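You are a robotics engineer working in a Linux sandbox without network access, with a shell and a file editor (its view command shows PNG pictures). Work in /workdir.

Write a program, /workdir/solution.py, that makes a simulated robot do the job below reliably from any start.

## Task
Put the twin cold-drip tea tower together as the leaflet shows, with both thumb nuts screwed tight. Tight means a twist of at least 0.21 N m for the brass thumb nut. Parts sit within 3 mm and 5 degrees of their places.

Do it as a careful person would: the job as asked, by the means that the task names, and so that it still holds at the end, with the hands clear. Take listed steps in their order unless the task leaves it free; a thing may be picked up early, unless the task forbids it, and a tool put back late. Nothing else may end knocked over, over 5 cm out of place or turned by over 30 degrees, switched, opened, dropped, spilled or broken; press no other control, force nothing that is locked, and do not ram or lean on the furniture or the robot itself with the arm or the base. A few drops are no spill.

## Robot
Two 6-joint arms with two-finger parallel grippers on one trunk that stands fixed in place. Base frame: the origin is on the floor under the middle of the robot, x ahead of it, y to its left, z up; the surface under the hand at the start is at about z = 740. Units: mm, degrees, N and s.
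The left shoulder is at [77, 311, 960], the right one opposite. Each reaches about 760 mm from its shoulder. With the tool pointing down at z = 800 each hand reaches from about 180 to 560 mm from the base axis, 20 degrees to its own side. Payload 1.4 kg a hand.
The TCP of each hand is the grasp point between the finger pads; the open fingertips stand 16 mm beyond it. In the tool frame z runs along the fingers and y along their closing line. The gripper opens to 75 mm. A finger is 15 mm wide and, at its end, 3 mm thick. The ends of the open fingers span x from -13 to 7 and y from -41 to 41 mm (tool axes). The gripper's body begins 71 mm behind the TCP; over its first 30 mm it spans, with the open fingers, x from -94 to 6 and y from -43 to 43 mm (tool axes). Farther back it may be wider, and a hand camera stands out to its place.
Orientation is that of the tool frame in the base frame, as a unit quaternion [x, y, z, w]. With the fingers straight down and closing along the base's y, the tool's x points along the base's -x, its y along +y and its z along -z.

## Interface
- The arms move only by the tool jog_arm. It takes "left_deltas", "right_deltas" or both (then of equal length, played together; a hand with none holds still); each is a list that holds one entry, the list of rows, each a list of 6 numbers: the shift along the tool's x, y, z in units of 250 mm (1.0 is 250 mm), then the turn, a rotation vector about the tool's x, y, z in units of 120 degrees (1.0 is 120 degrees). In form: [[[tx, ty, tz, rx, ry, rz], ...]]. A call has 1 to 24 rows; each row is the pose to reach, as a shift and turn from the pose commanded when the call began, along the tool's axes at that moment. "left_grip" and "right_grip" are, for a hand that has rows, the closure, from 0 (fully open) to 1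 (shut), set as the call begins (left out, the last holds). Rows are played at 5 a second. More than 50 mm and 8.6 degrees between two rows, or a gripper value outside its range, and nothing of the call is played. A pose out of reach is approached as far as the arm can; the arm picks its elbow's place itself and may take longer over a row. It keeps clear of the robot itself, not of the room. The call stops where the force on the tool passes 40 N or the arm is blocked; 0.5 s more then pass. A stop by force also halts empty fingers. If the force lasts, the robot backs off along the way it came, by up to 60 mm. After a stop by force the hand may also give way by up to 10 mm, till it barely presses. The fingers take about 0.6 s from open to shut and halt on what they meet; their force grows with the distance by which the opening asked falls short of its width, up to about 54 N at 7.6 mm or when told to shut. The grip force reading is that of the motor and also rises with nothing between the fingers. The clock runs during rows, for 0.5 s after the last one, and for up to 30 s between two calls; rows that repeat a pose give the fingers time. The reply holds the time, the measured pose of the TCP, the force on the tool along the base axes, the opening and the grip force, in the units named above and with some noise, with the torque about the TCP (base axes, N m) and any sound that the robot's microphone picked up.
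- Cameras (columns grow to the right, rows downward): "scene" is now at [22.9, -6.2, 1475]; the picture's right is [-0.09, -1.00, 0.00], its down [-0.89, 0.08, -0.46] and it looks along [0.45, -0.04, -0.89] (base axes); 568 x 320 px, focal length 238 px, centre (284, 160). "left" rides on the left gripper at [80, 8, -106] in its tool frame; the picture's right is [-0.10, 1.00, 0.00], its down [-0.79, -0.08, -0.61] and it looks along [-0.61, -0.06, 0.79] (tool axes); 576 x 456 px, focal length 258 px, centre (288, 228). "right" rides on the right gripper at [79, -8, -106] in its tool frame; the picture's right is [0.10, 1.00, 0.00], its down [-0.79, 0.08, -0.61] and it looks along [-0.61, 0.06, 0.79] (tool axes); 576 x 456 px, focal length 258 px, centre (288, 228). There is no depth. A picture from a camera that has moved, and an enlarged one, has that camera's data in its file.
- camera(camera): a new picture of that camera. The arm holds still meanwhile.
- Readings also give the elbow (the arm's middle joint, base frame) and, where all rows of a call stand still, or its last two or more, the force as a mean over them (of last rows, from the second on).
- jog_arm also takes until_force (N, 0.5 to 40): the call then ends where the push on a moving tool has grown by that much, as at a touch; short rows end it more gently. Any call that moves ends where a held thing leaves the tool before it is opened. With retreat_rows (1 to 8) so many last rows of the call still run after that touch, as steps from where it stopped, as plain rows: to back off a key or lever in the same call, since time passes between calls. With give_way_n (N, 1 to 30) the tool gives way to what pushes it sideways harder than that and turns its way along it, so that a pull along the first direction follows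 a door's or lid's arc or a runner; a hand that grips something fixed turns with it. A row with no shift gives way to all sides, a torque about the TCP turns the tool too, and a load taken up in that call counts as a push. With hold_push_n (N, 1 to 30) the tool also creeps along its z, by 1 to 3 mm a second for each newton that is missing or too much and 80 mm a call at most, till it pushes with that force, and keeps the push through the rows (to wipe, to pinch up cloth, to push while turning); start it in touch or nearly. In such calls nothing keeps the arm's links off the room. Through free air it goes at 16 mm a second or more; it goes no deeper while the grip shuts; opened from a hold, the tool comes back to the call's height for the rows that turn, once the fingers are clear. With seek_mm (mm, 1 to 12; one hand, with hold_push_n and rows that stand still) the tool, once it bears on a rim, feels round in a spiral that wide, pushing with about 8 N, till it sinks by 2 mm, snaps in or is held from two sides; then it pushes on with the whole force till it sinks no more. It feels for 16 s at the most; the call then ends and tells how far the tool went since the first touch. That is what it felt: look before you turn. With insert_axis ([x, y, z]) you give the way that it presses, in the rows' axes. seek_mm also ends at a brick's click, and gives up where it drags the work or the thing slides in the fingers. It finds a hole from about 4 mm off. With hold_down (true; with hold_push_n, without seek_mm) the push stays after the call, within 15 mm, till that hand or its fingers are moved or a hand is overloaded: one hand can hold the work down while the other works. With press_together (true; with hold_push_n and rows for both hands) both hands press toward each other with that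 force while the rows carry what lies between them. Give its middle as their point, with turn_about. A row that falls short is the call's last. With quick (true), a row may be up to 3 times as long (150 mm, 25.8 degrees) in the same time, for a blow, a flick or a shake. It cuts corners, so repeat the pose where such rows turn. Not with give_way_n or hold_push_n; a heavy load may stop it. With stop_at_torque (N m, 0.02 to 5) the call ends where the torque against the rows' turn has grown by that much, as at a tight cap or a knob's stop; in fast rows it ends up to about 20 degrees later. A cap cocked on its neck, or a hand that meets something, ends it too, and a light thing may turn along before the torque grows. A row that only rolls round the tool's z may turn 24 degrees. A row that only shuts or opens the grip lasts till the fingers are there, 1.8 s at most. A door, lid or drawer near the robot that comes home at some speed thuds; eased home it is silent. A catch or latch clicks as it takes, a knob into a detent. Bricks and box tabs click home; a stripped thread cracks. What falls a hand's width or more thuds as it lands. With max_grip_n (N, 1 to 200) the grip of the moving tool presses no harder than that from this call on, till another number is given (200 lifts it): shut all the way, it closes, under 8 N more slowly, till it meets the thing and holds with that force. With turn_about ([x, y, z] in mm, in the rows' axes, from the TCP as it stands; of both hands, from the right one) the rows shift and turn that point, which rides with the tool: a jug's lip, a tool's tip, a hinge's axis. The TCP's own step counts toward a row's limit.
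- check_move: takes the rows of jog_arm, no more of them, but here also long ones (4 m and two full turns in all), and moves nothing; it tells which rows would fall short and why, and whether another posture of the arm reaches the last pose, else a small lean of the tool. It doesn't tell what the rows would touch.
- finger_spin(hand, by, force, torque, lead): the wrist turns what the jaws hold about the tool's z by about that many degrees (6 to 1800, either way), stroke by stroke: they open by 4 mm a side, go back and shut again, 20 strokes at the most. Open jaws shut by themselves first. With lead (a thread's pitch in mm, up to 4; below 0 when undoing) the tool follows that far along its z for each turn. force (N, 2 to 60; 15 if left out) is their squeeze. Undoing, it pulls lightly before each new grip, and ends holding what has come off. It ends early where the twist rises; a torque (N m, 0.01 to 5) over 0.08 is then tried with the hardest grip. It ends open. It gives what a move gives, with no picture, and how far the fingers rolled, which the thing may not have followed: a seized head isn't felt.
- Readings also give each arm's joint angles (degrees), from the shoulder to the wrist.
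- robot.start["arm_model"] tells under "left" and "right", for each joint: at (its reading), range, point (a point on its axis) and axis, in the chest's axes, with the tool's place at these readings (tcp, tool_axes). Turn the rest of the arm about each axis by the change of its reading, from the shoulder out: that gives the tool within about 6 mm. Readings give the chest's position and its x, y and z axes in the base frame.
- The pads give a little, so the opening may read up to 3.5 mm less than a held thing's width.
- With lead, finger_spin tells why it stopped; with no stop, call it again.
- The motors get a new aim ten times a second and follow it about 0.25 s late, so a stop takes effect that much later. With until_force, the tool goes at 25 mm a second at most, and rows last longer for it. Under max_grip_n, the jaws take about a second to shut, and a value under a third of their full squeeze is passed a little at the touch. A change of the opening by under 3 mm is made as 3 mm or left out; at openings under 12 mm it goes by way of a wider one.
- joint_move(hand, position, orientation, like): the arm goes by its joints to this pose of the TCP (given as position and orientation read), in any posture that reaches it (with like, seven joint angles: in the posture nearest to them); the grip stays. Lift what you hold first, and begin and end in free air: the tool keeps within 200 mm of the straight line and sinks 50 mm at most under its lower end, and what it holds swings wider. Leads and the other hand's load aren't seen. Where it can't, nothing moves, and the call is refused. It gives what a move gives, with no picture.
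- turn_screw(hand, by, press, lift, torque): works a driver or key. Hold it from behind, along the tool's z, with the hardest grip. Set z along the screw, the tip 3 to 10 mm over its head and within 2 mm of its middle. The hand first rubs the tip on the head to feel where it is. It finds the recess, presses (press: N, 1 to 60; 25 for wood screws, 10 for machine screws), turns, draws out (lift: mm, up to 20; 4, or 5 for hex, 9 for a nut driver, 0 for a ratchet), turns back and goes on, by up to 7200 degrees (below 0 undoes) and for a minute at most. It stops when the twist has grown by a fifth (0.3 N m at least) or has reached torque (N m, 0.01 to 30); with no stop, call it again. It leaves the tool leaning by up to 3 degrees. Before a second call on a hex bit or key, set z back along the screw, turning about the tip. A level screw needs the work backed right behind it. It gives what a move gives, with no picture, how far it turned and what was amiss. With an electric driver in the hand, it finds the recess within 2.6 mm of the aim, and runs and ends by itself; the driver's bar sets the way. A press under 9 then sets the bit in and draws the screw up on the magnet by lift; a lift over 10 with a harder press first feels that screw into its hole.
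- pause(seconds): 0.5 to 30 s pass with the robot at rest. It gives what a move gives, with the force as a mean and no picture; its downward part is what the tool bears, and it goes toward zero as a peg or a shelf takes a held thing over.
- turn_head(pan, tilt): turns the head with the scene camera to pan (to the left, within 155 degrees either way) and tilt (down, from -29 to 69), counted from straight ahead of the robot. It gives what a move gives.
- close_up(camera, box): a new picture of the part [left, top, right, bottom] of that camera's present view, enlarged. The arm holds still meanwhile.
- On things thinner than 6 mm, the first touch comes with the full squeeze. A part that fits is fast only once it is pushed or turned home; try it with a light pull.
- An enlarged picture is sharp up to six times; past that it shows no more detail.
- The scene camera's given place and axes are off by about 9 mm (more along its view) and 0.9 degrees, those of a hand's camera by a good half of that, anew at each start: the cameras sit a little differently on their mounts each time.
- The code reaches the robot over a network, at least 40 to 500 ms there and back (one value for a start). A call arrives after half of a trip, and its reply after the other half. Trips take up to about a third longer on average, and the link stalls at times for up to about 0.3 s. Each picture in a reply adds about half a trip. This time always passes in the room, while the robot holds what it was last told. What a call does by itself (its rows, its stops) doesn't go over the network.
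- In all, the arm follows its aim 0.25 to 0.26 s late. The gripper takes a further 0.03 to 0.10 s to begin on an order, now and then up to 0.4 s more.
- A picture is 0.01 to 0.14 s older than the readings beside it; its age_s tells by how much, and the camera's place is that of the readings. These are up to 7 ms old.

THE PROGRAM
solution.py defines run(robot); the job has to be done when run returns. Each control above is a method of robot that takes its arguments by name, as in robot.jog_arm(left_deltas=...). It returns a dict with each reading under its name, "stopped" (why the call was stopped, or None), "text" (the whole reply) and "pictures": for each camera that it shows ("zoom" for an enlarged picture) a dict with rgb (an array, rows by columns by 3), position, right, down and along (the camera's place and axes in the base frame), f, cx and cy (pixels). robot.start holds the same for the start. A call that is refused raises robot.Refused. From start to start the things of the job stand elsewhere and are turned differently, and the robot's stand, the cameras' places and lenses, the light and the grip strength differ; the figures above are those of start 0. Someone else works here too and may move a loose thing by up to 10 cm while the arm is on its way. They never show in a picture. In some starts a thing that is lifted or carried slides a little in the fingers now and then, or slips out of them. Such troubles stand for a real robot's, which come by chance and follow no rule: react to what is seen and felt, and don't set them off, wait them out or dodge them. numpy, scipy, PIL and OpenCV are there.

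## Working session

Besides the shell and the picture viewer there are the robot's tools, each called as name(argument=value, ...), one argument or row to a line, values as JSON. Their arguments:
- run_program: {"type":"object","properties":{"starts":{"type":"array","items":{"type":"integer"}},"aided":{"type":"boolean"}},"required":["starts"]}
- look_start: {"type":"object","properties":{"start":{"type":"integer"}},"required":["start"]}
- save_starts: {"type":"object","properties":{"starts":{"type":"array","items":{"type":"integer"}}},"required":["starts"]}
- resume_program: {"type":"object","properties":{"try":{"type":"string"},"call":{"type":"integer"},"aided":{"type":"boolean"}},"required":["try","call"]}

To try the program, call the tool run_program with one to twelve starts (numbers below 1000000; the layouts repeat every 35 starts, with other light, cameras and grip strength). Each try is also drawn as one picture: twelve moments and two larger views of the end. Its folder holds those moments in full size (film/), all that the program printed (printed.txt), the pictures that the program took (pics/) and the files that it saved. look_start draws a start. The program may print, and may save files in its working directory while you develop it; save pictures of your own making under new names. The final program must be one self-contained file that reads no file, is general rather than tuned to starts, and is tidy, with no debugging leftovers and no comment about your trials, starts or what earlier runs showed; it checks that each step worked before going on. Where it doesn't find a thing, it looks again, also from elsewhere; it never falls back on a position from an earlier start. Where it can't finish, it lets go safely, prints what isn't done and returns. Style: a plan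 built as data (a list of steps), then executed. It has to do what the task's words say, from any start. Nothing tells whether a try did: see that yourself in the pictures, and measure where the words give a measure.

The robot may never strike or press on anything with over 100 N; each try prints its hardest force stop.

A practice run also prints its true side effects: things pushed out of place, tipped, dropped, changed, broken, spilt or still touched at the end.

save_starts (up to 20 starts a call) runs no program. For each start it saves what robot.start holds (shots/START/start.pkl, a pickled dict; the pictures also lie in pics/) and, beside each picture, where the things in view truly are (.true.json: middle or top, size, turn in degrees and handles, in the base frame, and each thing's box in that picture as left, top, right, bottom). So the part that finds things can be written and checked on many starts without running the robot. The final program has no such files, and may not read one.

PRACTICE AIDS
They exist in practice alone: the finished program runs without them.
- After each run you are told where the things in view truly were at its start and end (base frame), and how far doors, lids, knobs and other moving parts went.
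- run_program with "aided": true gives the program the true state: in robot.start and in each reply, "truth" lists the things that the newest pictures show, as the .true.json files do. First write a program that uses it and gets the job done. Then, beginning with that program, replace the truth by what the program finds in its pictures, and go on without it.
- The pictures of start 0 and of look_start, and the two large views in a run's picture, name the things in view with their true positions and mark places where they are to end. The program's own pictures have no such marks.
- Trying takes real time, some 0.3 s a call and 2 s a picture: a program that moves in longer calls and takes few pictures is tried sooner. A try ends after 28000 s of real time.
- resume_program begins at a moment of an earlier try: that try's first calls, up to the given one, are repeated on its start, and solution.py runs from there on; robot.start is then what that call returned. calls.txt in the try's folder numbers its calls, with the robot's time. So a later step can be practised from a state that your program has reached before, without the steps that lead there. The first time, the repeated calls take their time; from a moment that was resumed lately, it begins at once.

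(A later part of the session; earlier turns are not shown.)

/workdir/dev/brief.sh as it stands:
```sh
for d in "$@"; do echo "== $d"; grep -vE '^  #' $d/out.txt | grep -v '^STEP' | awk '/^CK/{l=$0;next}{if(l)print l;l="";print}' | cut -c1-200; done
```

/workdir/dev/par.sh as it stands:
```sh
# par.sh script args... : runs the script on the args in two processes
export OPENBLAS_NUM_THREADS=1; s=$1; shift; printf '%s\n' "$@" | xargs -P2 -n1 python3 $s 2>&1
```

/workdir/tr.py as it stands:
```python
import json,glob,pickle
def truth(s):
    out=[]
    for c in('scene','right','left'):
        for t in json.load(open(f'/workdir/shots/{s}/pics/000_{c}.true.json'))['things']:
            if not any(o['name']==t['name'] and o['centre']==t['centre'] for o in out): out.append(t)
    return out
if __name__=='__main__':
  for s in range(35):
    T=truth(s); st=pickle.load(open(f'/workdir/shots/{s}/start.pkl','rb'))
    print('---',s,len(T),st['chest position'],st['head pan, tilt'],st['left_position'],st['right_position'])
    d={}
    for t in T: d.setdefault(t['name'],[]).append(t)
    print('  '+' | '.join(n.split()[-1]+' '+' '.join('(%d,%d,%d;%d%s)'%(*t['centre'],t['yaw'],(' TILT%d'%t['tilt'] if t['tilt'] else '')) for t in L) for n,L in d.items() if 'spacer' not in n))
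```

run_program(
  starts=[141,143,145,153,161,163,164,166,167,168,169,173],
  aided=true,
)

```text
start 141: the program ran to its end; ended at 734 s after 375 calls; force stops 0; side effects: none; picture: runs/030_start141/film.png
truly, at the start (base frame, mm): slate tower base middle [470.0, 56.0, 872.0], turned -106.0 degrees; walnut shelf middle [298.0, 341.0, 758.0], turned -87.0 degrees; walnut shelf middle [369.0, 356.0, 758.0], turned -87.0 degrees; bamboo spacer middle [536.0, 460.0, 798.0], turned -112.0 degrees; bamboo spacer middle [491.0, 349.0, 798.0], turned -112.0 degrees; glass flask middle [607.0, -72.0, 779.0], turned -83.0 degrees; amber leaf chamber middle [589.0, -450.0, 776.0], turned 89.0 degrees; steel filter middle [381.0, -135.0, 774.0], turned -77.0 degrees; blue water tank middle [607.0, 54.0, 786.0], turned -88.0 degrees; walnut lid middle [311.0, -429.0, 749.0], turned 53.0 degrees; drip needle middle [546.0, 326.0, 790.0], turned -112.0 degrees; bamboo spacer middle [513.0, 404.0, 798.0], turned -112.0 degrees; bamboo spacer middle [468.0, 293.0, 798.0], turned -112.0 degrees; glass flask middle [700.0, -192.0, 779.0], turned 152.0 degrees; amber leaf chamber middle [628.0, -328.0, 776.0], turned 79.0 degrees; steel filter middle [368.0, -253.0, 774.0], turned -60.0 degrees
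truly, at the end (base frame, mm): slate tower base middle [470.0, 56.0, 872.0], turned -105.0 degrees; walnut shelf middle [438.0, -443.0, 746.0], turned 120.0 degrees; walnut shelf middle [369.0, 356.0, 758.0], turned -87.0 degrees; bamboo spacer middle [536.0, 460.0, 798.0], turned -112.0 degrees; bamboo spacer middle [441.0, -51.0, 812.0], turned -180.0 degrees; glass flask middle [482.0, 100.0, 796.0], turned -65.0 degrees; amber leaf chamber middle [589.0, -450.0, 776.0], turned 89.0 degrees; steel filter middle [381.0, -135.0, 774.0], turned -77.0 degrees; blue water tank middle [387.0, 178.0, 786.0], turned -118.0 degrees; walnut lid middle [311.0, -429.0, 749.0], turned 53.0 degrees; drip needle middle [546.0, 326.0, 790.0], turned -112.0 degrees; bamboo spacer middle [513.0, 404.0, 798.0], turned -112.0 degrees; bamboo spacer middle [499.0, 165.0, 812.0], turned -135.0 degrees; glass flask middle [457.0, 14.0, 796.0], turned 150.0 degrees; amber leaf chamber middle [628.0, -328.0, 776.0], turned 79.0 degrees; steel filter middle [368.0, -253.0, 774.0], turned -60.0 degrees

start 143: the program ran to its end; ended at 2451 s after 1070 calls; force stops 0; side effects: none; picture: runs/030_start143/film.png
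truly, at the start (base frame, mm): slate tower base middle [247.0, -32.0, 872.0], turned -78.0 degrees; walnut shelf middle [223.0, 289.0, 758.0], turned -79.0 degrees; walnut shelf middle [311.0, 306.0, 758.0], turned -79.0 degrees; bamboo spacer middle [424.0, 252.0, 798.0], turned -84.0 degrees; bamboo spacer middle [436.0, 133.0, 798.0], turned -84.0 degrees; glass flask middle [295.0, -236.0, 779.0], turned 100.0 degrees; amber leaf chamber middle [398.0, -605.0, 763.0], turned 0.0 degrees; steel filter middle [191.0, -216.0, 774.0], turned -122.0 degrees; blue water tank middle [481.0, -61.0, 786.0], turned -66.0 degrees; walnut lid middle [181.0, -424.0, 749.0], turned 169.0 degrees; drip needle middle [495.0, 139.0, 790.0], turned -84.0 degrees; bamboo spacer middle [430.0, 193.0, 798.0], turned -84.0 degrees; bamboo spacer middle [442.0, 73.0, 798.0], turned -84.0 degrees; glass flask middle [594.0, -482.0, 779.0], turned -105.0 degrees; amber leaf chamber middle [499.0, -400.0, 776.0], turned -95.0 degrees; steel filter middle [282.0, -472.0, 774.0], turned -101.0 degrees
truly, at the end (base frame, mm): slate tower base middle [247.0, -32.0, 872.0], turned -78.0 degrees; walnut shelf middle [247.0, -31.0, 980.0], turned -78.0 degrees; walnut shelf middle [248.0, -32.0, 868.0], turned -78.0 degrees; bamboo spacer middle [271.0, -142.0, 812.0], turned -168.0 degrees; bamboo spacer middle [271.0, -142.0, 924.0], turned -153.0 degrees; glass flask middle [257.0, -75.0, 796.0], turned 111.0 degrees; amber leaf chamber middle [240.0, 12.0, 890.0], turned -128.0 degrees; steel filter middle [239.0, 11.0, 913.0], turned 83.0 degrees; blue water tank middle [255.0, -76.0, 1012.0], turned -84.0 degrees; walnut lid middle [238.0, 11.0, 1060.0], turned -154.0 degrees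; drip needle middle [254.0, -75.0, 1040.0], turned -93.0 degrees; bamboo spacer middle [224.0, 78.0, 924.0], turned -123.0 degrees; bamboo spacer middle [225.0, 77.0, 812.0], turned -34.0 degrees; glass flask middle [238.0, 11.0, 796.0], turned 26.0 degrees; amber leaf chamber middle [257.0, -77.0, 890.0], turned -86.0 degrees; steel filter middle [256.0, -78.0, 913.0], turned 44.0 degrees

start 145: the program ran to its end; ended at 561 s after 317 calls; force stops 0; side effects: none; picture: runs/030_start145/film.png
truly, at the start (base frame, mm): slate tower base middle [390.0, 27.0, 872.0], turned -88.0 degrees; walnut shelf middle [290.0, 317.0, 758.0], turned -78.0 degrees; walnut shelf middle [378.0, 335.0, 758.0], turned -78.0 degrees; bamboo spacer middle [496.0, 324.0, 798.0], turned -88.0 degrees; bamboo spacer middle [500.0, 204.0, 798.0], turned -88.0 degrees; glass flask middle [266.0, -221.0, 779.0], turned 156.0 degrees; amber leaf chamber middle [363.0, -407.0, 763.0], turned 75.0 degrees; steel filter middle [353.0, -177.0, 774.0], turned 174.0 degrees; blue water tank middle [589.0, -166.0, 768.0], turned 94.0 degrees; walnut lid middle [334.0, -458.0, 749.0], turned -92.0 degrees; drip needle middle [560.0, 206.0, 790.0], turned -88.0 degrees; bamboo spacer middle [498.0, 264.0, 798.0], turned -88.0 degrees; bamboo spacer middle [502.0, 144.0, 798.0], turned -88.0 degrees; glass flask middle [546.0, -5.0, 779.0], turned -157.0 degrees; amber leaf chamber middle [362.0, -246.0, 776.0], turned 4.0 degrees; steel filter middle [281.0, -44.0, 774.0], turned -102.0 degrees
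truly, at the end (base frame, mm): slate tower base middle [390.0, 27.0, 872.0], turned -88.0 degrees; walnut shelf middle [290.0, 317.0, 758.0], turned -78.0 degrees; walnut shelf middle [390.0, 27.0, 868.0], turned -88.0 degrees; bamboo spacer middle [496.0, 324.0, 798.0], turned -88.0 degrees; bamboo spacer middle [386.0, 138.0, 812.0], turned -102.0 degrees; glass flask middle [392.0, -18.0, 796.0], turned 173.0 degrees; amber leaf chamber middle [363.0, -407.0, 763.0], turned 75.0 degrees; steel filter middle [353.0, -177.0, 774.0], turned 174.0 degrees; blue water tank middle [589.0, -166.0, 768.0], turned 94.0 degrees; walnut lid middle [334.0, -458.0, 749.0], turned -92.0 degrees; drip needle middle [560.0, 206.0, 790.0], turned -88.0 degrees; bamboo spacer middle [394.0, -85.0, 812.0], turned -147.0 degrees; bamboo spacer middle [502.0, 144.0, 798.0], turned -88.0 degrees; glass flask middle [388.0, 72.0, 796.0], turned -169.0 degrees; amber leaf chamber middle [391.0, -18.0, 890.0], turned 6.0 degrees; steel filter middle [281.0, -44.0, 774.0], turned -102.0 degrees

start 153: the program ran to its end; ended at 1097 s after 534 calls; force stops 0; side effects: none; picture: runs/030_start153/film.png
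truly, at the start (base frame, mm): slate tower base middle [321.0, -54.0, 872.0], turned -39.0 degrees; walnut shelf middle [189.0, 239.0, 758.0], turned -84.0 degrees; walnut shelf middle [278.0, 249.0, 758.0], turned -84.0 degrees; bamboo spacer middle [386.0, 317.0, 798.0], turned -96.0 degrees; bamboo spacer middle [373.0, 198.0, 798.0], turned -96.0 degrees; glass flask middle [308.0, -251.0, 779.0], turned 141.0 degrees; amber leaf chamber middle [330.0, -511.0, 776.0], turned -90.0 degrees; blue water tank middle [323.0, -382.0, 774.0], turned 93.0 degrees; walnut lid middle [245.0, -516.0, 749.0], turned -27.0 degrees; bamboo spacer middle [380.0, 257.0, 798.0], turned -96.0 degrees; bamboo spacer middle [367.0, 138.0, 798.0], turned -96.0 degrees; glass flask middle [242.0, -383.0, 779.0], turned -137.0 degrees; blue water tank middle [499.0, -415.0, 786.0], turned -90.0 degrees; walnut lid middle [558.0, -254.0, 749.0], turned 161.0 degrees; drip needle middle [427.0, 132.0, 790.0], turned -96.0 degrees; brass thumb nut middle [446.0, 311.0, 828.0], turned -96.0 degrees
truly, at the end (base frame, mm): slate tower base middle [321.0, -54.0, 872.0], turned -39.0 degrees; walnut shelf middle [189.0, 239.0, 758.0], turned -84.0 degrees; walnut shelf middle [321.0, -53.0, 868.0], turned -39.0 degrees; bamboo spacer middle [233.0, 17.0, 812.0], turned -144.0 degrees; bamboo spacer middle [408.0, -124.0, 924.0], turned -84.0 degrees; glass flask middle [356.0, -80.0, 796.0], turned -164.0 degrees; amber leaf chamber middle [286.0, -26.0, 890.0], turned 64.0 degrees; steel filter middle [286.0, -25.0, 913.0], turned 15.0 degrees; blue water tank middle [307.0, -381.0, 768.0], turned 89.0 degrees; walnut lid middle [245.0, -516.0, 749.0], turned -27.0 degrees; bamboo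 spacer middle [234.0, 17.0, 924.0], turned -174.0 degrees; bamboo spacer middle [408.0, -124.0, 812.0], turned -144.0 degrees; glass flask middle [286.0, -27.0, 796.0], turned -132.0 degrees; amber leaf chamber middle [357.0, -81.0, 890.0], turned -91.0 degrees; steel filter middle [356.0, -80.0, 913.0], turned 8.0 degrees; blue water tank middle [499.0, -415.0, 786.0], turned -90.0 degrees

start 161: the program ran to its end; ended at 2179 s after 976 calls; force stops 0; side effects: none; picture: runs/030_start161/film.png
truly, at the start (base frame, mm): slate tower base middle [343.0, -34.0, 872.0], turned -89.0 degrees; walnut shelf middle [268.0, 272.0, 758.0], turned -92.0 degrees; walnut shelf middle [545.0, 404.0, 746.0], turned 84.0 degrees; bamboo spacer middle [363.0, 390.0, 798.0], turned -89.0 degrees; bamboo spacer middle [366.0, 270.0, 798.0], turned -89.0 degrees; glass flask middle [213.0, 59.0, 779.0], turned -59.0 degrees; amber leaf chamber middle [471.0, -147.0, 776.0], turned 132.0 degrees; steel filter middle [319.0, -413.0, 774.0], turned 175.0 degrees; blue water tank middle [469.0, -40.0, 786.0], turned 152.0 degrees; walnut lid middle [245.0, -309.0, 749.0], turned -57.0 degrees; drip needle middle [426.0, 271.0, 790.0], turned -89.0 degrees; bamboo spacer middle [365.0, 330.0, 798.0], turned -89.0 degrees; bamboo spacer middle [367.0, 210.0, 798.0], turned -89.0 degrees; glass flask middle [413.0, -558.0, 779.0], turned 19.0 degrees; amber leaf chamber middle [232.0, -451.0, 776.0], turned -175.0 degrees; steel filter middle [193.0, -87.0, 774.0], turned -109.0 degrees
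truly, at the end (base frame, mm): slate tower base middle [343.0, -34.0, 872.0], turned -89.0 degrees; walnut shelf middle [343.0, -34.0, 868.0], turned -89.0 degrees; walnut shelf middle [344.0, -34.0, 980.0], turned -89.0 degrees; bamboo spacer middle [342.0, 78.0, 924.0], turned -133.0 degrees; bamboo spacer middle [342.0, 78.0, 812.0], turned -148.0 degrees; glass flask middle [343.0, 10.0, 796.0], turned -58.0 degrees; amber leaf chamber middle [343.0, -79.0, 890.0], turned 133.0 degrees; steel filter middle [344.0, -80.0, 913.0], turned -80.0 degrees; blue water tank middle [343.0, 11.0, 1012.0], turned -177.0 degrees; walnut lid middle [343.0, -78.0, 1060.0], turned -26.0 degrees; drip needle middle [343.0, -78.0, 1040.0], turned -104.0 degrees; bamboo spacer middle [346.0, -146.0, 924.0], turned -148.0 degrees; bamboo spacer middle [346.0, -146.0, 812.0], turned -164.0 degrees; glass flask middle [345.0, -78.0, 796.0], turned 20.0 degrees; amber leaf chamber middle [341.0, 11.0, 890.0], turned -9.0 degrees; steel filter middle [341.0, 10.0, 913.0], turned 117.0 degrees

start 163: the program ran to its end; ended at 2545 s after 1151 calls; force stops 0; side effects: none; picture: runs/030_start163/film.png
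truly, at the start (base frame, mm): slate tower base middle [445.0, 65.0, 872.0], turned -162.0 degrees; walnut shelf middle [221.0, 86.0, 746.0], turned 93.0 degrees; walnut shelf middle [344.0, 367.0, 758.0], turned -78.0 degrees; bamboo spacer middle [492.0, 401.0, 798.0], turned -88.0 degrees; bamboo spacer middle [496.0, 281.0, 798.0], turned -88.0 degrees; glass flask middle [343.0, -219.0, 779.0], turned -12.0 degrees; amber leaf chamber middle [565.0, -151.0, 776.0], turned -138.0 degrees; steel filter middle [370.0, -136.0, 774.0], turned -30.0 degrees; blue water tank middle [567.0, -551.0, 786.0], turned 166.0 degrees; walnut lid middle [248.0, -372.0, 749.0], turned -103.0 degrees; drip needle middle [556.0, 282.0, 790.0], turned -88.0 degrees; bamboo spacer middle [494.0, 341.0, 798.0], turned -88.0 degrees; bamboo spacer middle [498.0, 221.0, 798.0], turned -88.0 degrees; glass flask middle [246.0, -256.0, 779.0], turned -172.0 degrees; amber leaf chamber middle [372.0, -370.0, 776.0], turned -39.0 degrees; steel filter middle [386.0, -486.0, 774.0], turned 141.0 degrees
truly, at the end (base frame, mm): slate tower base middle [445.0, 65.0, 872.0], turned -162.0 degrees; walnut shelf middle [444.0, 66.0, 980.0], turned -162.0 degrees; walnut shelf middle [445.0, 65.0, 868.0], turned -162.0 degrees; bamboo spacer middle [551.0, 100.0, 924.0], turned -117.0 degrees; bamboo spacer middle [339.0, 30.0, 812.0], turned -161.0 degrees; glass flask middle [486.0, 79.0, 796.0], turned 36.0 degrees; amber leaf chamber middle [487.0, 80.0, 890.0], turned -90.0 degrees; blue water tank middle [402.0, 52.0, 1012.0], turned -34.0 degrees; walnut lid middle [402.0, 51.0, 1060.0], turned -70.0 degrees; drip needle middle [488.0, 80.0, 1040.0], turned -86.0 degrees; bamboo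 spacer middle [339.0, 29.0, 924.0], turned -147.0 degrees; glass flask middle [402.0, 51.0, 796.0], turned -148.0 degrees; blue water tank middle [486.0, 81.0, 1012.0], turned 171.0 degrees; walnut lid middle [487.0, 80.0, 1060.0], turned -45.0 degrees; drip needle middle [402.0, 51.0, 1040.0], turned -101.0 degrees; brass thumb nut middle [551.0, 100.0, 994.0], turned -118.0 degrees

start 164: the program ran to its end; ended at 2505 s after 1044 calls; force stops 0; side effects: none; picture: runs/030_start164/film.png
truly, at the start (base frame, mm): slate tower base middle [427.0, -39.0, 872.0], turned -80.0 degrees; walnut shelf middle [239.0, 268.0, 758.0], turned -77.0 degrees; walnut shelf middle [326.0, 289.0, 758.0], turned -77.0 degrees; bamboo spacer middle [435.0, 379.0, 798.0], turned -80.0 degrees; bamboo spacer middle [455.0, 261.0, 798.0], turned -80.0 degrees; glass flask middle [248.0, 52.0, 779.0], turned -46.0 degrees; amber leaf chamber middle [221.0, -187.0, 776.0], turned -119.0 degrees; steel filter middle [320.0, -435.0, 774.0], turned 144.0 degrees; blue water tank middle [572.0, -243.0, 771.0], turned -50.0 degrees; walnut lid middle [298.0, -535.0, 749.0], turned -135.0 degrees; drip needle middle [514.0, 271.0, 790.0], turned -80.0 degrees; bamboo spacer middle [445.0, 320.0, 798.0], turned -80.0 degrees; bamboo spacer middle [465.0, 201.0, 798.0], turned -80.0 degrees; glass flask middle [217.0, -415.0, 779.0], turned 17.0 degrees; amber leaf chamber middle [542.0, -558.0, 776.0], turned 106.0 degrees; steel filter middle [264.0, -301.0, 774.0], turned 167.0 degrees
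truly, at the end (base frame, mm): slate tower base middle [427.0, -39.0, 872.0], turned -80.0 degrees; walnut shelf middle [427.0, -39.0, 980.0], turned -80.0 degrees; walnut shelf middle [427.0, -39.0, 868.0], turned -80.0 degrees; bamboo spacer middle [408.0, 71.0, 924.0], turned -125.0 degrees; bamboo spacer middle [407.0, 71.0, 812.0], turned -124.0 degrees; glass flask middle [420.0, 5.0, 796.0], turned -142.0 degrees; amber leaf chamber middle [436.0, -84.0, 890.0], turned -34.0 degrees; steel filter middle [434.0, -83.0, 913.0], turned -116.0 degrees; blue water tank middle [419.0, 5.0, 1012.0], turned -15.0 degrees; walnut lid middle [434.0, -84.0, 1060.0], turned -5.0 degrees; drip needle middle [434.0, -85.0, 1040.0], turned -95.0 degrees; bamboo spacer middle [447.0, -149.0, 924.0], turned -170.0 degrees; bamboo spacer middle [447.0, -149.0, 812.0], turned -139.0 degrees; glass flask middle [435.0, -84.0, 796.0], turned 57.0 degrees; amber leaf chamber middle [418.0, 5.0, 890.0], turned 141.0 degrees; steel filter middle [417.0, 5.0, 913.0], turned -95.0 degrees

start 166: the program ran to its end; ended at 2398 s after 1120 calls; force stops 0; side effects: none; picture: runs/030_start166/film.png
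truly, at the start (base frame, mm): slate tower base middle [462.0, -19.0, 872.0], turned -80.0 degrees; walnut shelf middle [224.0, 203.0, 758.0], turned -86.0 degrees; walnut shelf middle [314.0, 209.0, 758.0], turned -86.0 degrees; bamboo spacer middle [453.0, 356.0, 798.0], turned -84.0 degrees; bamboo spacer middle [467.0, 237.0, 798.0], turned -84.0 degrees; glass flask middle [221.0, -217.0, 779.0], turned -165.0 degrees; amber leaf chamber middle [230.0, -307.0, 776.0], turned -79.0 degrees; steel filter middle [282.0, -4.0, 774.0], turned -105.0 degrees; blue water tank middle [567.0, -228.0, 776.0], turned 122.0 degrees; walnut lid middle [304.0, -509.0, 749.0], turned -120.0 degrees; drip needle middle [526.0, 243.0, 790.0], turned -84.0 degrees; bamboo spacer middle [460.0, 296.0, 798.0], turned -84.0 degrees; bamboo spacer middle [474.0, 177.0, 798.0], turned -84.0 degrees; glass flask middle [222.0, -399.0, 779.0], turned 20.0 degrees; amber leaf chamber middle [564.0, -397.0, 776.0], turned -88.0 degrees; steel filter middle [558.0, -542.0, 774.0], turned -5.0 degrees
truly, at the end (base frame, mm): slate tower base middle [461.0, -19.0, 872.0], turned -80.0 degrees; walnut shelf middle [461.0, -19.0, 980.0], turned 100.0 degrees; walnut shelf middle [461.0, -19.0, 868.0], turned -80.0 degrees; bamboo spacer middle [442.0, 91.0, 924.0], turned -125.0 degrees; bamboo spacer middle [441.0, 91.0, 812.0], turned -109.0 degrees; glass flask middle [469.0, -63.0, 796.0], turned -80.0 degrees; amber leaf chamber middle [469.0, -63.0, 890.0], turned -8.0 degrees; steel filter middle [469.0, -63.0, 913.0], turned -169.0 degrees; blue water tank middle [452.0, 24.0, 1012.0], turned 138.0 degrees; walnut lid middle [467.0, -65.0, 1060.0], turned -10.0 degrees;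 drip needle middle [467.0, -65.0, 1040.0], turned -86.0 degrees; bamboo spacer middle [480.0, -129.0, 924.0], turned -154.0 degrees; bamboo spacer middle [481.0, -129.0, 812.0], turned -140.0 degrees; glass flask middle [452.0, 24.0, 796.0], turned 166.0 degrees; amber leaf chamber middle [452.0, 25.0, 890.0], turned -3.0 degrees; steel filter middle [451.0, 24.0, 913.0], turned 110.0 degrees

start 167: the program ran to its end; ended at 2255 s after 974 calls; force stops 0; side effects: none; picture: runs/030_start167/film.png
truly, at the start (base frame, mm): slate tower base middle [342.0, 148.0, 872.0], turned 10.0 degrees; walnut shelf middle [241.0, 487.0, 756.0], turned 83.0 degrees; walnut shelf middle [329.0, 420.0, 758.0], turned 90.0 degrees; bamboo spacer middle [433.0, 481.0, 798.0], turned -92.0 degrees; bamboo spacer middle [429.0, 361.0, 798.0], turned -92.0 degrees; glass flask middle [343.0, -127.0, 779.0], turned -130.0 degrees; amber leaf chamber middle [540.0, -278.0, 776.0], turned -179.0 degrees; steel filter middle [223.0, 34.0, 774.0], turned -98.0 degrees; blue water tank middle [395.0, -4.0, 786.0], turned -11.0 degrees; walnut lid middle [258.0, -310.0, 749.0], turned 58.0 degrees; drip needle middle [489.0, 359.0, 790.0], turned -92.0 degrees; bamboo spacer middle [431.0, 421.0, 798.0], turned -92.0 degrees; bamboo spacer middle [426.0, 301.0, 798.0], turned -92.0 degrees; glass flask middle [374.0, -247.0, 779.0], turned 102.0 degrees; steel filter middle [230.0, -127.0, 774.0], turned 52.0 degrees; walnut lid middle [617.0, -367.0, 749.0], turned 131.0 degrees
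truly, at the end (base frame, mm): slate tower base middle [342.0, 148.0, 872.0], turned 10.0 degrees; walnut shelf middle [343.0, 147.0, 980.0], turned 10.0 degrees; walnut shelf middle [343.0, 147.0, 868.0], turned 10.0 degrees; bamboo spacer middle [232.0, 129.0, 924.0], turned -154.0 degrees; bamboo spacer middle [453.0, 167.0, 924.0], turned -110.0 degrees; glass flask middle [387.0, 155.0, 796.0], turned -90.0 degrees; amber leaf chamber middle [387.0, 156.0, 890.0], turned -95.0 degrees; steel filter middle [297.0, 140.0, 913.0], turned -118.0 degrees; blue water tank middle [387.0, 156.0, 1012.0], turned -15.0 degrees; walnut lid middle [386.0, 156.0, 1060.0], turned 129.0 degrees; drip needle middle [385.0, 156.0, 1040.0], turned -79.0 degrees; bamboo spacer middle [232.0, 128.0, 812.0], turned 175.0 degrees; bamboo spacer middle [452.0, 167.0, 812.0], turned -124.0 degrees; glass flask middle [299.0, 140.0, 796.0], turned 81.0 degrees; amber leaf chamber middle [298.0, 140.0, 890.0], turned -82.0 degrees; blue water tank middle [298.0, 141.0, 1012.0], turned -159.0 degrees

start 168: the program ran to its end; ended at 1099 s after 511 calls; force stops 2, the hardest at 44 N; side effects: none; picture: runs/030_start168/film.png
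truly, at the start (base frame, mm): slate tower base middle [483.0, 33.0, 872.0], turned 71.0 degrees; walnut shelf middle [259.0, 346.0, 758.0], turned -94.0 degrees; walnut shelf middle [349.0, 339.0, 758.0], turned -94.0 degrees; bamboo spacer middle [450.0, 425.0, 798.0], turned -87.0 degrees; bamboo spacer middle [456.0, 305.0, 798.0], turned -87.0 degrees; glass flask middle [247.0, -1.0, 779.0], turned -179.0 degrees; amber leaf chamber middle [318.0, -477.0, 776.0], turned 110.0 degrees; steel filter middle [375.0, -148.0, 774.0], turned 90.0 degrees; blue water tank middle [244.0, -348.0, 786.0], turned 147.0 degrees; walnut lid middle [618.0, -248.0, 749.0], turned -114.0 degrees; drip needle middle [516.0, 308.0, 790.0], turned -87.0 degrees; bamboo spacer middle [453.0, 365.0, 798.0], turned -87.0 degrees; bamboo spacer middle [459.0, 245.0, 798.0], turned -87.0 degrees; glass flask middle [265.0, -147.0, 779.0], turned 109.0 degrees; amber leaf chamber middle [492.0, -512.0, 776.0], turned -103.0 degrees; steel filter middle [548.0, -373.0, 774.0], turned 138.0 degrees
truly, at the end (base frame, mm): slate tower base middle [545.0, 93.0, 872.0], turned 95.0 degrees; walnut shelf middle [463.0, 120.0, 970.0], turned -130.0 degrees; walnut shelf middle [523.0, 95.0, 955.0], turned -96.0 degrees; bamboo spacer middle [452.0, 439.0, 798.0], turned -87.0 degrees; bamboo spacer middle [554.0, -19.0, 812.0], turned -137.0 degrees; glass flask middle [541.0, 137.0, 796.0], turned 130.0 degrees; amber leaf chamber middle [318.0, -477.0, 776.0], turned 110.0 degrees; steel filter middle [375.0, -148.0, 774.0], turned 90.0 degrees; blue water tank middle [244.0, -348.0, 786.0], turned 147.0 degrees; walnut lid middle [618.0, -248.0, 749.0], turned -114.0 degrees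; drip needle middle [518.0, 322.0, 790.0], turned -87.0 degrees; bamboo spacer middle [455.0, 379.0, 798.0], turned -87.0 degrees; bamboo spacer middle [535.0, 205.0, 812.0], turned -82.0 degrees; glass flask middle [550.0, 48.0, 796.0], turned 179.0 degrees; amber leaf chamber middle [492.0, -512.0, 776.0], turned -103.0 degrees; steel filter middle [548.0, -373.0, 774.0], turned 138.0 degrees

start 169: the program ran to its end; ended at 2183 s after 940 calls; force stops 0; side effects: none; picture: runs/030_start169/film.png
truly, at the start (base frame, mm): slate tower base middle [341.0, -84.0, 872.0], turned -1.0 degrees; walnut shelf middle [218.0, 147.0, 758.0], turned -91.0 degrees; walnut shelf middle [308.0, 145.0, 758.0], turned -91.0 degrees; bamboo spacer middle [420.0, 231.0, 798.0], turned -92.0 degrees; bamboo spacer middle [416.0, 111.0, 798.0], turned -92.0 degrees; glass flask middle [343.0, -331.0, 779.0], turned -30.0 degrees; amber leaf chamber middle [480.0, -203.0, 776.0], turned -152.0 degrees; steel filter middle [263.0, -215.0, 774.0], turned -162.0 degrees; blue water tank middle [387.0, -217.0, 786.0], turned 146.0 degrees; walnut lid middle [576.0, -603.0, 749.0], turned 19.0 degrees; drip needle middle [475.0, 109.0, 790.0], turned -92.0 degrees; bamboo spacer middle [418.0, 171.0, 798.0], turned -92.0 degrees; bamboo spacer middle [413.0, 51.0, 798.0], turned -92.0 degrees; glass flask middle [343.0, -646.0, 779.0], turned -180.0 degrees; amber leaf chamber middle [676.0, -446.0, 776.0], turned 68.0 degrees; steel filter middle [332.0, -522.0, 774.0], turned -55.0 degrees
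truly, at the end (base frame, mm): slate tower base middle [341.0, -84.0, 872.0], turned -1.0 degrees; walnut shelf middle [341.0, -84.0, 980.0], turned 179.0 degrees; walnut shelf middle [341.0, -84.0, 868.0], turned 179.0 degrees; bamboo spacer middle [229.0, -82.0, 924.0], turned -166.0 degrees; bamboo spacer middle [453.0, -87.0, 812.0], turned -136.0 degrees; glass flask middle [387.0, -86.0, 796.0], turned -47.0 degrees; amber leaf chamber middle [386.0, -84.0, 890.0], turned -153.0 degrees; blue water tank middle [296.0, -82.0, 1012.0], turned 129.0 degrees; walnut lid middle [385.0, -84.0, 1060.0], turned 33.0 degrees; drip needle middle [384.0, -85.0, 1040.0], turned -151.0 degrees; bamboo spacer middle [453.0, -87.0, 924.0], turned -106.0 degrees; bamboo spacer middle [230.0, -81.0, 812.0], turned -151.0 degrees; glass flask middle [296.0, -84.0, 796.0], turned 178.0 degrees; amber leaf chamber middle [295.0, -82.0, 890.0], turned 157.0 degrees; blue water tank middle [386.0, -85.0, 1012.0], turned 20.0 degrees; walnut lid middle [294.0, -82.0, 1060.0], turned -73.0 degrees

start 173: the program ran to its end; ended at 813 s after 335 calls; force stops 0; side effects: none; picture: runs/030_start173/film.png
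truly, at the start (base frame, mm): slate tower base middle [361.0, -14.0, 872.0], turned -173.0 degrees; walnut shelf middle [259.0, 241.0, 758.0], turned -85.0 degrees; walnut shelf middle [348.0, 325.0, 758.0], turned 95.0 degrees; bamboo spacer middle [441.0, 328.0, 798.0], turned -74.0 degrees; bamboo spacer middle [475.0, 213.0, 798.0], turned -74.0 degrees; glass flask middle [376.0, -335.0, 779.0], turned -79.0 degrees; amber leaf chamber middle [569.0, -181.0, 776.0], turned -64.0 degrees; steel filter middle [404.0, -167.0, 774.0], turned 80.0 degrees; blue water tank middle [275.0, -149.0, 786.0], turned -35.0 degrees; drip needle middle [532.0, 230.0, 790.0], turned -74.0 degrees; bamboo spacer middle [458.0, 271.0, 798.0], turned -74.0 degrees; bamboo spacer middle [492.0, 156.0, 798.0], turned -74.0 degrees; glass flask middle [471.0, -193.0, 779.0], turned 88.0 degrees; amber leaf chamber middle [320.0, -237.0, 776.0], turned 148.0 degrees; steel filter middle [237.0, -370.0, 774.0], turned -68.0 degrees; blue water tank middle [572.0, -328.0, 786.0], turned 45.0 degrees
truly, at the end (base frame, mm): slate tower base middle [361.0, -14.0, 872.0], turned -173.0 degrees; walnut shelf middle [259.0, 241.0, 758.0], turned -85.0 degrees; walnut shelf middle [348.0, 325.0, 758.0], turned 95.0 degrees; bamboo spacer middle [441.0, 328.0, 798.0], turned -74.0 degrees; bamboo spacer middle [251.0, -27.0, 812.0], turned -143.0 degrees; glass flask middle [375.0, -337.0, 779.0], turned -79.0 degrees; amber leaf chamber middle [569.0, -181.0, 776.0], turned -64.0 degrees; steel filter middle [404.0, -167.0, 774.0], turned 80.0 degrees; blue water tank middle [275.0, -149.0, 786.0], turned -35.0 degrees; walnut lid middle [320.0, -584.0, 749.0], turned 30.0 degrees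; drip needle middle [532.0, 230.0, 790.0], turned -74.0 degrees; bamboo spacer middle [472.0, 0.0, 812.0], turned -128.0 degrees; bamboo spacer middle [492.0, 156.0, 798.0], turned -74.0 degrees; glass flask middle [405.0, -9.0, 796.0], turned 110.0 degrees; amber leaf chamber middle [320.0, -237.0, 776.0], turned 148.0 degrees; steel filter middle [237.0, -370.0, 774.0], turned -68.0 degrees
```

```bash
cd /workdir
cp -r src old/src_c; bash dev/brief.sh runs/030_* | grep -v TEXT | grep -v "torque grew" | cut -c1-150; python3 dev/final.py runs/030_* | cut -c1-220
```

```text
== runs/030_start141
CK done 5 [#235 t506 real786 cpu87 203MB]
fit part: shelf at 0 mm along, 122 mm up: the shelf cannot be held so that it goes into place
fit part: shelf at 0 mm along, 122 mm up: no hand can take the shelf to its place
fit part: shelf at 0 mm along, 122 mm up: no hand can take the shelf to its place
fit part: shelf at 0 mm along, 122 mm up: no hand can take the shelf to its place
fit part: shelf at 0 mm along, 122 mm up: no hand can take the shelf to its place
fit part: shelf at 0 mm along, 122 mm up: no hand can take the shelf to its place
fit part: shelf at 0 mm along, 122 mm up: no hand can take the shelf to its place
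fit part: shelf at 0 mm along, 122 mm up: no hand can take the shelf to its place
GAVE UP
END [#375 t704 real1061 cpu134 258MB]
== runs/030_start143
CK done 5 [#240 t550 real795 cpu102 211MB]
   STOP 251 jog_arm stopped in row 7 (left hand): the held thing left the tool; the commanded pose is now the measured one
fit part: shelf at 0 mm along, 122 mm up: stopped in row 7 (left hand): the held thing left the tool; the commanded pose is now the measured one
CK done 15 [#673 t1393 real1938 cpu234 254MB]
CK done 16 [#732 t1655 real2395 cpu246 260MB]
CK done 21 [#981 t2288 real3194 cpu309 264MB]
fit part: needle at -45 mm along, 253 mm up: the needle cannot be made out between the fingers
CK done 22 [#1025 t2367 real3273 cpu319 264MB]
fit part: needle at 45 mm along, 253 mm up: the needle cannot be made out between the fingers
CK done 23 [#1068 t2443 real3357 cpu330 264MB]
FINISHED
END [#1070 t2451 real3360 cpu330 264MB]
== runs/030_start145
CK done 7 [#272 t537 real827 cpu114 215MB]
fit part: chamber at 45 mm along, 114 mm up: no hand can take the chamber to its place
fit part: chamber at 45 mm along, 114 mm up: no hand can take the chamber to its place
fit part: chamber at 45 mm along, 114 mm up: no hand can take the chamber to its place
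fit part: chamber at 45 mm along, 114 mm up: no hand can take the chamber to its place
fit part: chamber at 45 mm along, 114 mm up: no hand can take the chamber to its place
fit part: chamber at 45 mm along, 114 mm up: no hand can take the chamber to its place
fit part: chamber at 45 mm along, 114 mm up: no hand can take the chamber to its place
fit part: chamber at 45 mm along, 114 mm up: no hand can take the chamber to its place
GAVE UP
END [#317 t547 real872 cpu123 229MB]
== runs/030_start153
CK done 6 [#275 t621 real888 cpu117 217MB]
   STOP 285 jog_arm stopped in row 7 (right hand): the held thing left the tool; the commanded pose is now the measured one
fit part: chamber at -45 mm along, 114 mm up: stopped in row 7 (right hand): the held thing left the tool; the commanded pose is now the measured one
CK done 12 [#492 t1026 real1486 cpu192 251MB]
fit part: shelf at 0 mm along, 234 mm up: the left arm fell short
fit part: shelf at 0 mm along, 234 mm up: the left arm fell short
fit part: shelf at 0 mm along, 234 mm up: the left arm fell short
fit part: shelf at 0 mm along, 234 mm up: joint_move was refused: it found no way there; nothing moved
fit part: shelf at 0 mm along, 234 mm up: joint_move was refused: it found no way there; nothing moved
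fit part: shelf at 0 mm along, 234 mm up: joint_move was refused: it found no way there; nothing moved
fit part: shelf at 0 mm along, 234 mm up: joint_move was refused: it found no way there; nothing moved
fit part: shelf at 0 mm along, 234 mm up: joint_move was refused: it found no way there; nothing moved
GAVE UP
Traceback (most recent call last):
  File "solution.py", line 2365, in run
    for h in rig.hands: rig.travel(h,PARKED)
                        ~~~~~~~~~~^^^^^^^^^^
  File "solution.py", line 938, in travel
    self.swing(hand, self.route(hand, goal, max(hand.width, opening or 0), margin), opening)
    ~~~~~~~~~~^^^^^^^^^^^^^^^^^^^^^^^^^^^^^^^^^^^^^^^^^^^^^^^^^^^^^^^^^^^^^^^^^^^^^^^^^^^^^^
  File "solution.py", line 866, in swing
    return self.play(hand, np.vstack(legs), opening)
           ~~~~~~~~~^^^^^^^^^^^^^^^^^^^^^^^^^^^^^^^^
  File "solution.py", line 824, in play
    self.catch_up(hand)
    ~~~~~~~~~~~~~^^^^^^
  File "solution.py", line 850, in catch_up
    self.call("joint_move", hand=hand.name, position=T[:3, 3].tolist(),
    ~~~~~~~~~^^^^^^^^^^^^^^^^^^^^^^^^^^^^^^^^^^^^^^^^^^^^^^^^^^^^^^^^^^
  File "solution.py", line 811, in call
    raise Trouble(f"{control} was refused: {refusal}") from None
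<run_path>.Trouble: joint_move was refused: it found no way there; nothing moved

END [#534 t1096 real1575 cpu210 251MB]
== runs/030_start161
CK done 15 [#611 t1215 real1852 cpu212 248MB]
CK done 16 [#668 t1465 real2244 cpu223 248MB]
CK done 21 [#859 t1976 real2876 cpu275 248MB]
fit part: needle at -45 mm along, 253 mm up: the needle cannot be made out between the fingers
CK done 22 [#918 t2076 real2993 cpu288 250MB]
fit part: needle at 45 mm along, 253 mm up: the needle cannot be made out between the fingers
CK done 23 [#973 t2170 real3121 cpu301 251MB]
FINISHED
END [#976 t2179 real3128 cpu301 252MB]
== runs/030_start163
CK done 9 [#400 t803 real1212 cpu141 246MB]
fit part: filter at 45 mm along, 139 mm up: the filter cannot be made out between the fingers
CK done 12 [#512 t1008 real1525 cpu173 246MB]
fit part: shelf at 0 mm along, 234 mm up: the left arm fell short
CK done 15 [#643 t1262 real1877 cpu211 246MB]
CK done 16 [#712 t1544 real2395 cpu220 247MB]
CK done 18 [#815 t1897 real2856 cpu244 253MB]
fit part: tank at 45 mm along, 226 mm up: the tank is not where it was
CK done 20 [#907 t2059 real3111 cpu269 258MB]
fit part: lid at 45 mm along, 311 mm up: the lid does not enter
CK done 21 [#1056 t2375 real3577 cpu316 270MB]
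fit part: needle at -45 mm along, 253 mm up: the needle cannot be made out between the fingers
CK done 22 [#1103 t2460 real3661 cpu325 271MB]
fit part: needle at 45 mm along, 253 mm up: the needle cannot be made out between the fingers
CK done 23 [#1148 t2534 real3768 cpu335 277MB]
FINISHED
END [#1151 t2545 real3773 cpu336 278MB]
== runs/030_start164
CK done 3 [#145 t328 real570 cpu68 213MB]
fit part: flask at -45 mm along, 17 mm up: the flask has moved
CK done 7 [#298 t660 real988 cpu117 213MB]
   STOP 311 jog_arm stopped in row 5 (right hand): the held thing left the tool; the commanded pose is now the measured one
fit part: chamber at 45 mm along, 114 mm up: stopped in row 5 (right hand): the held thing left the tool; the commanded pose is now the measured one
CK done 15 [#696 t1503 real2066 cpu234 270MB]
CK done 16 [#754 t1770 real2504 cpu244 270MB]
CK done 21 [#946 t2299 real3211 cpu287 270MB]
fit part: needle at -45 mm along, 253 mm up: the needle cannot be made out between the fingers
CK done 22 [#990 t2388 real3291 cpu296 270MB]
fit part: needle at 45 mm along, 253 mm up: the needle cannot be made out between the fingers
CK done 23 [#1041 t2492 real3404 cpu308 270MB]
FINISHED
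END [#1044 t2504 real3410 cpu309 270MB]
== runs/030_start166
CK done 12 [#527 t986 real1481 cpu168 244MB]
fit part: shelf at 0 mm along, 234 mm up: the left arm fell short
CK done 15 [#687 t1280 real1826 cpu205 265MB]
CK done 16 [#750 t1550 real2233 cpu217 265MB]
CK done 22 [#989 t2148 real3055 cpu281 265MB]
fit part: needle at 45 mm along, 253 mm up: something is in the left hand's way
fit part: needle at 45 mm along, 253 mm up: the needle cannot be made out between the fingers
CK done 23 [#1117 t2386 real3456 cpu309 267MB]
FINISHED
END [#1120 t2398 real3462 cpu309 267MB]
== runs/030_start167
CK done 13 [#482 t988 real1509 cpu180 240MB]
fit part: nut at -112 mm along, 254 mm up: the nut cannot be made out between the fingers
CK done 15 [#618 t1265 real2000 cpu206 240MB]
CK done 16 [#675 t1519 real2415 cpu213 240MB]
CK done 21 [#877 t2072 real3142 cpu273 240MB]
fit part: needle at -45 mm along, 253 mm up: the needle cannot be made out between the fingers
CK done 22 [#921 t2153 real3245 cpu283 276MB]
fit part: needle at 45 mm along, 253 mm up: the needle cannot be made out between the fingers
CK done 23 [#971 t2242 real3335 cpu298 276MB]
FINISHED
END [#974 t2254 real3341 cpu298 276MB]
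== runs/030_start168
CK done 5 [#218 t455 real755 cpu92 213MB]
fit part: shelf at 0 mm along, 122 mm up: the shelf does not enter
fit part: shelf at 0 mm along, 122 mm up: something is in the right hand's way
   STOP 446 jog_arm stopped in row 9 (right hand): the force on the tool passed its limit at 41 N (the readings are from after the stop); the commande
fit part: shelf at 0 mm along, 122 mm up: stopped in row 9 (right hand): the force on the tool passed its limit at 41 N (the readings are from after t
   STOP 449 jog_arm stopped in row 12 (right hand): the force on the tool passed its limit at 44 N (the readings are from after the stop); the command
fit part: shelf at 0 mm along, 122 mm up: stopped in row 12 (right hand): the force on the tool passed its limit at 44 N (the readings are from after 
   STOP 452 jog_arm stopped in row 10 (right hand): the arm was blocked; the commanded pose is now the measured one
fit part: shelf at 0 mm along, 122 mm up: stopped in row 10 (right hand): the arm was blocked; the commanded pose is now the measured one
   STOP 455 jog_arm stopped in row 7 (right hand): the held thing left the tool; the commanded pose is now the measured one
fit part: shelf at 0 mm along, 122 mm up: stopped in row 7 (right hand): the held thing left the tool; the commanded pose is now the measured one
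fit part: shelf at 0 mm along, 122 mm up: something is in the right hand's way
   STOP 506 jog_arm stopped in row 13 (right hand): the held thing left the tool; the commanded pose is now the measured one
fit part: shelf at 0 mm along, 122 mm up: stopped in row 13 (right hand): the held thing left the tool; the commanded pose is now the measured one
GAVE UP
END [#511 t1099 real1634 cpu177 273MB]
== runs/030_start169
CK done 15 [#591 t1183 real1781 cpu213 240MB]
CK done 16 [#666 t1511 real2352 cpu222 240MB]
CK done 22 [#899 t2105 real3174 cpu289 240MB]
fit part: needle at 45 mm along, 253 mm up: the needle cannot be made out between the fingers
CK done 23 [#938 t2175 real3253 cpu299 252MB]
FINISHED
END [#940 t2183 real3256 cpu299 253MB]
== runs/030_start173
CK done 4 [#165 t360 real639 cpu87 214MB]
fit part: flask at 45 mm along, 17 mm up: the fingers missed the flask
fit part: flask at 45 mm along, 17 mm up: the fingers missed the flask
fit part: flask at 45 mm along, 17 mm up: the fingers missed the flask
fit part: flask at 45 mm along, 17 mm up: the flask is not where it was
fit part: flask at 45 mm along, 17 mm up: the flask is not where it was
fit part: flask at 45 mm along, 17 mm up: the fingers missed the flask
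fit part: flask at 45 mm along, 17 mm up: the flask is not where it was
fit part: flask at 45 mm along, 17 mm up: the flask is not where it was
GAVE UP
END [#335 t813 real1152 cpu206 222MB]
030_start141 base moved 0 | sp 0.8/0 1.2/0 1.3/6 1.6/11 | fl 0.6/0 2.0/0 | sh - - | ch - - | fi - - | nu - - | ta - - | li - - | ne - -
030_start143 base moved 0 | sp 0.8/0 1.4/0 0.8/0 0.5/0 | fl 1.2/0 1.1/0 | sh 1.0/0 1.0/0 | ch 1.2/0 2.4/0 | fi 2.0/0 1.7/0 | nu - - | ta 1.4/0 - | li - 1.1/0 | ne 2.6/0 -
030_start145 base moved 0 | sp 0.1/0 0.9/0 1.1/11 0.1/7 | fl 0.4/0 0.4/0 | sh 0.0/0 1.0/7 | ch 0.6/0 - | fi - - | nu - - | ta - - | li - - | ne - -
030_start153 base moved 0 | sp 0.5/0 1.1/0 0.5/0 0.5/0 | fl 2.3/0 1.3/0 | sh 1.0/0 1.0/6 | ch 1.7/0 0.3/0 | fi 2.3/0 0.7/0 | nu - - | ta - - | li - - | ne - -
030_start161 base moved 0 | sp 1.0/0 0.0/0 1.0/0 1.0/0 | fl 1.6/0 1.3/0 | sh 0.0/0 1.0/0 | ch 0.8/0 1.2/0 | fi 1.0/0 1.6/0 | nu - - | ta - 0.8/0 | li 1.3/0 - | ne 1.3/0 -
030_start163 base moved 0 | sp 0.6/0 0.6/0 0.6/0 1.5/0 | fl 1.8/0 0.2/0 | sh 0.0/0 1.4/0 | ch 1.4/0 0.9/0 | fi 1.1/0 1.9/0 | nu - - | ta - 0.9/0 | li - 0.2/0 | ne 1.1/0 -
030_start164 base moved 0 | sp 0.6/0 0.6/0 0.6/0 0.5/0 | fl 0.7/0 0.9/0 | sh 0.0/0 0.0/0 | ch 1.4/0 1.2/0 | fi 0.9/0 2.2/0 | nu - - | ta - 0.4/0 | li 0.7/0 - | ne 1.9/0 -
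030_start166 base moved 1 | sp 0.6/0 0.6/0 0.5/0 0.5/0 | fl 0.4/1 1.8/1 | sh 0.0/0 0.0/0 | ch 0.4/0 1.2/0 | fi 0.9/0 2.6/0 | nu - - | ta - 2.6/0 | li 2.5/0 - | ne 3.3/0 -
030_start167 base moved 0 | sp 0.5/0 0.6/0 0.8/0 0.5/0 | fl 1.1/0 1.3/0 | sh 1.4/0 1.4/0 | ch 0.7/0 0.4/0 | fi 1.1/0 0.7/0 | nu - - | ta 0.7/0 - | li 0.4/0 - | ne 1.3/0 -
030_start168 base moved 86 | sp 0.9/0 0.5/0 - - | fl 1.1/0 0.8/0 | sh - - | ch - - | fi - - | nu - - | ta - - | li - - | ne - -
030_start169 base moved 0 | sp 1.0/0 1.4/0 1.0/0 0.0/0 | fl 1.6/0 0.8/0 | sh 0.0/0 1.0/0 | ch 0.8/0 1.6/0 | fi 0.8/0 1.2/0 | nu - - | ta - 1.6/0 | li 1.3/0 - | ne 2.0/0 -
030_start173 base moved 0 | sp 0.4/0 1.3/0 0.4/12 0.7/10 | fl 0.8/0 - | sh - - | ch - - | fi - - | nu - - | ta - - | li - - | ne - -
```

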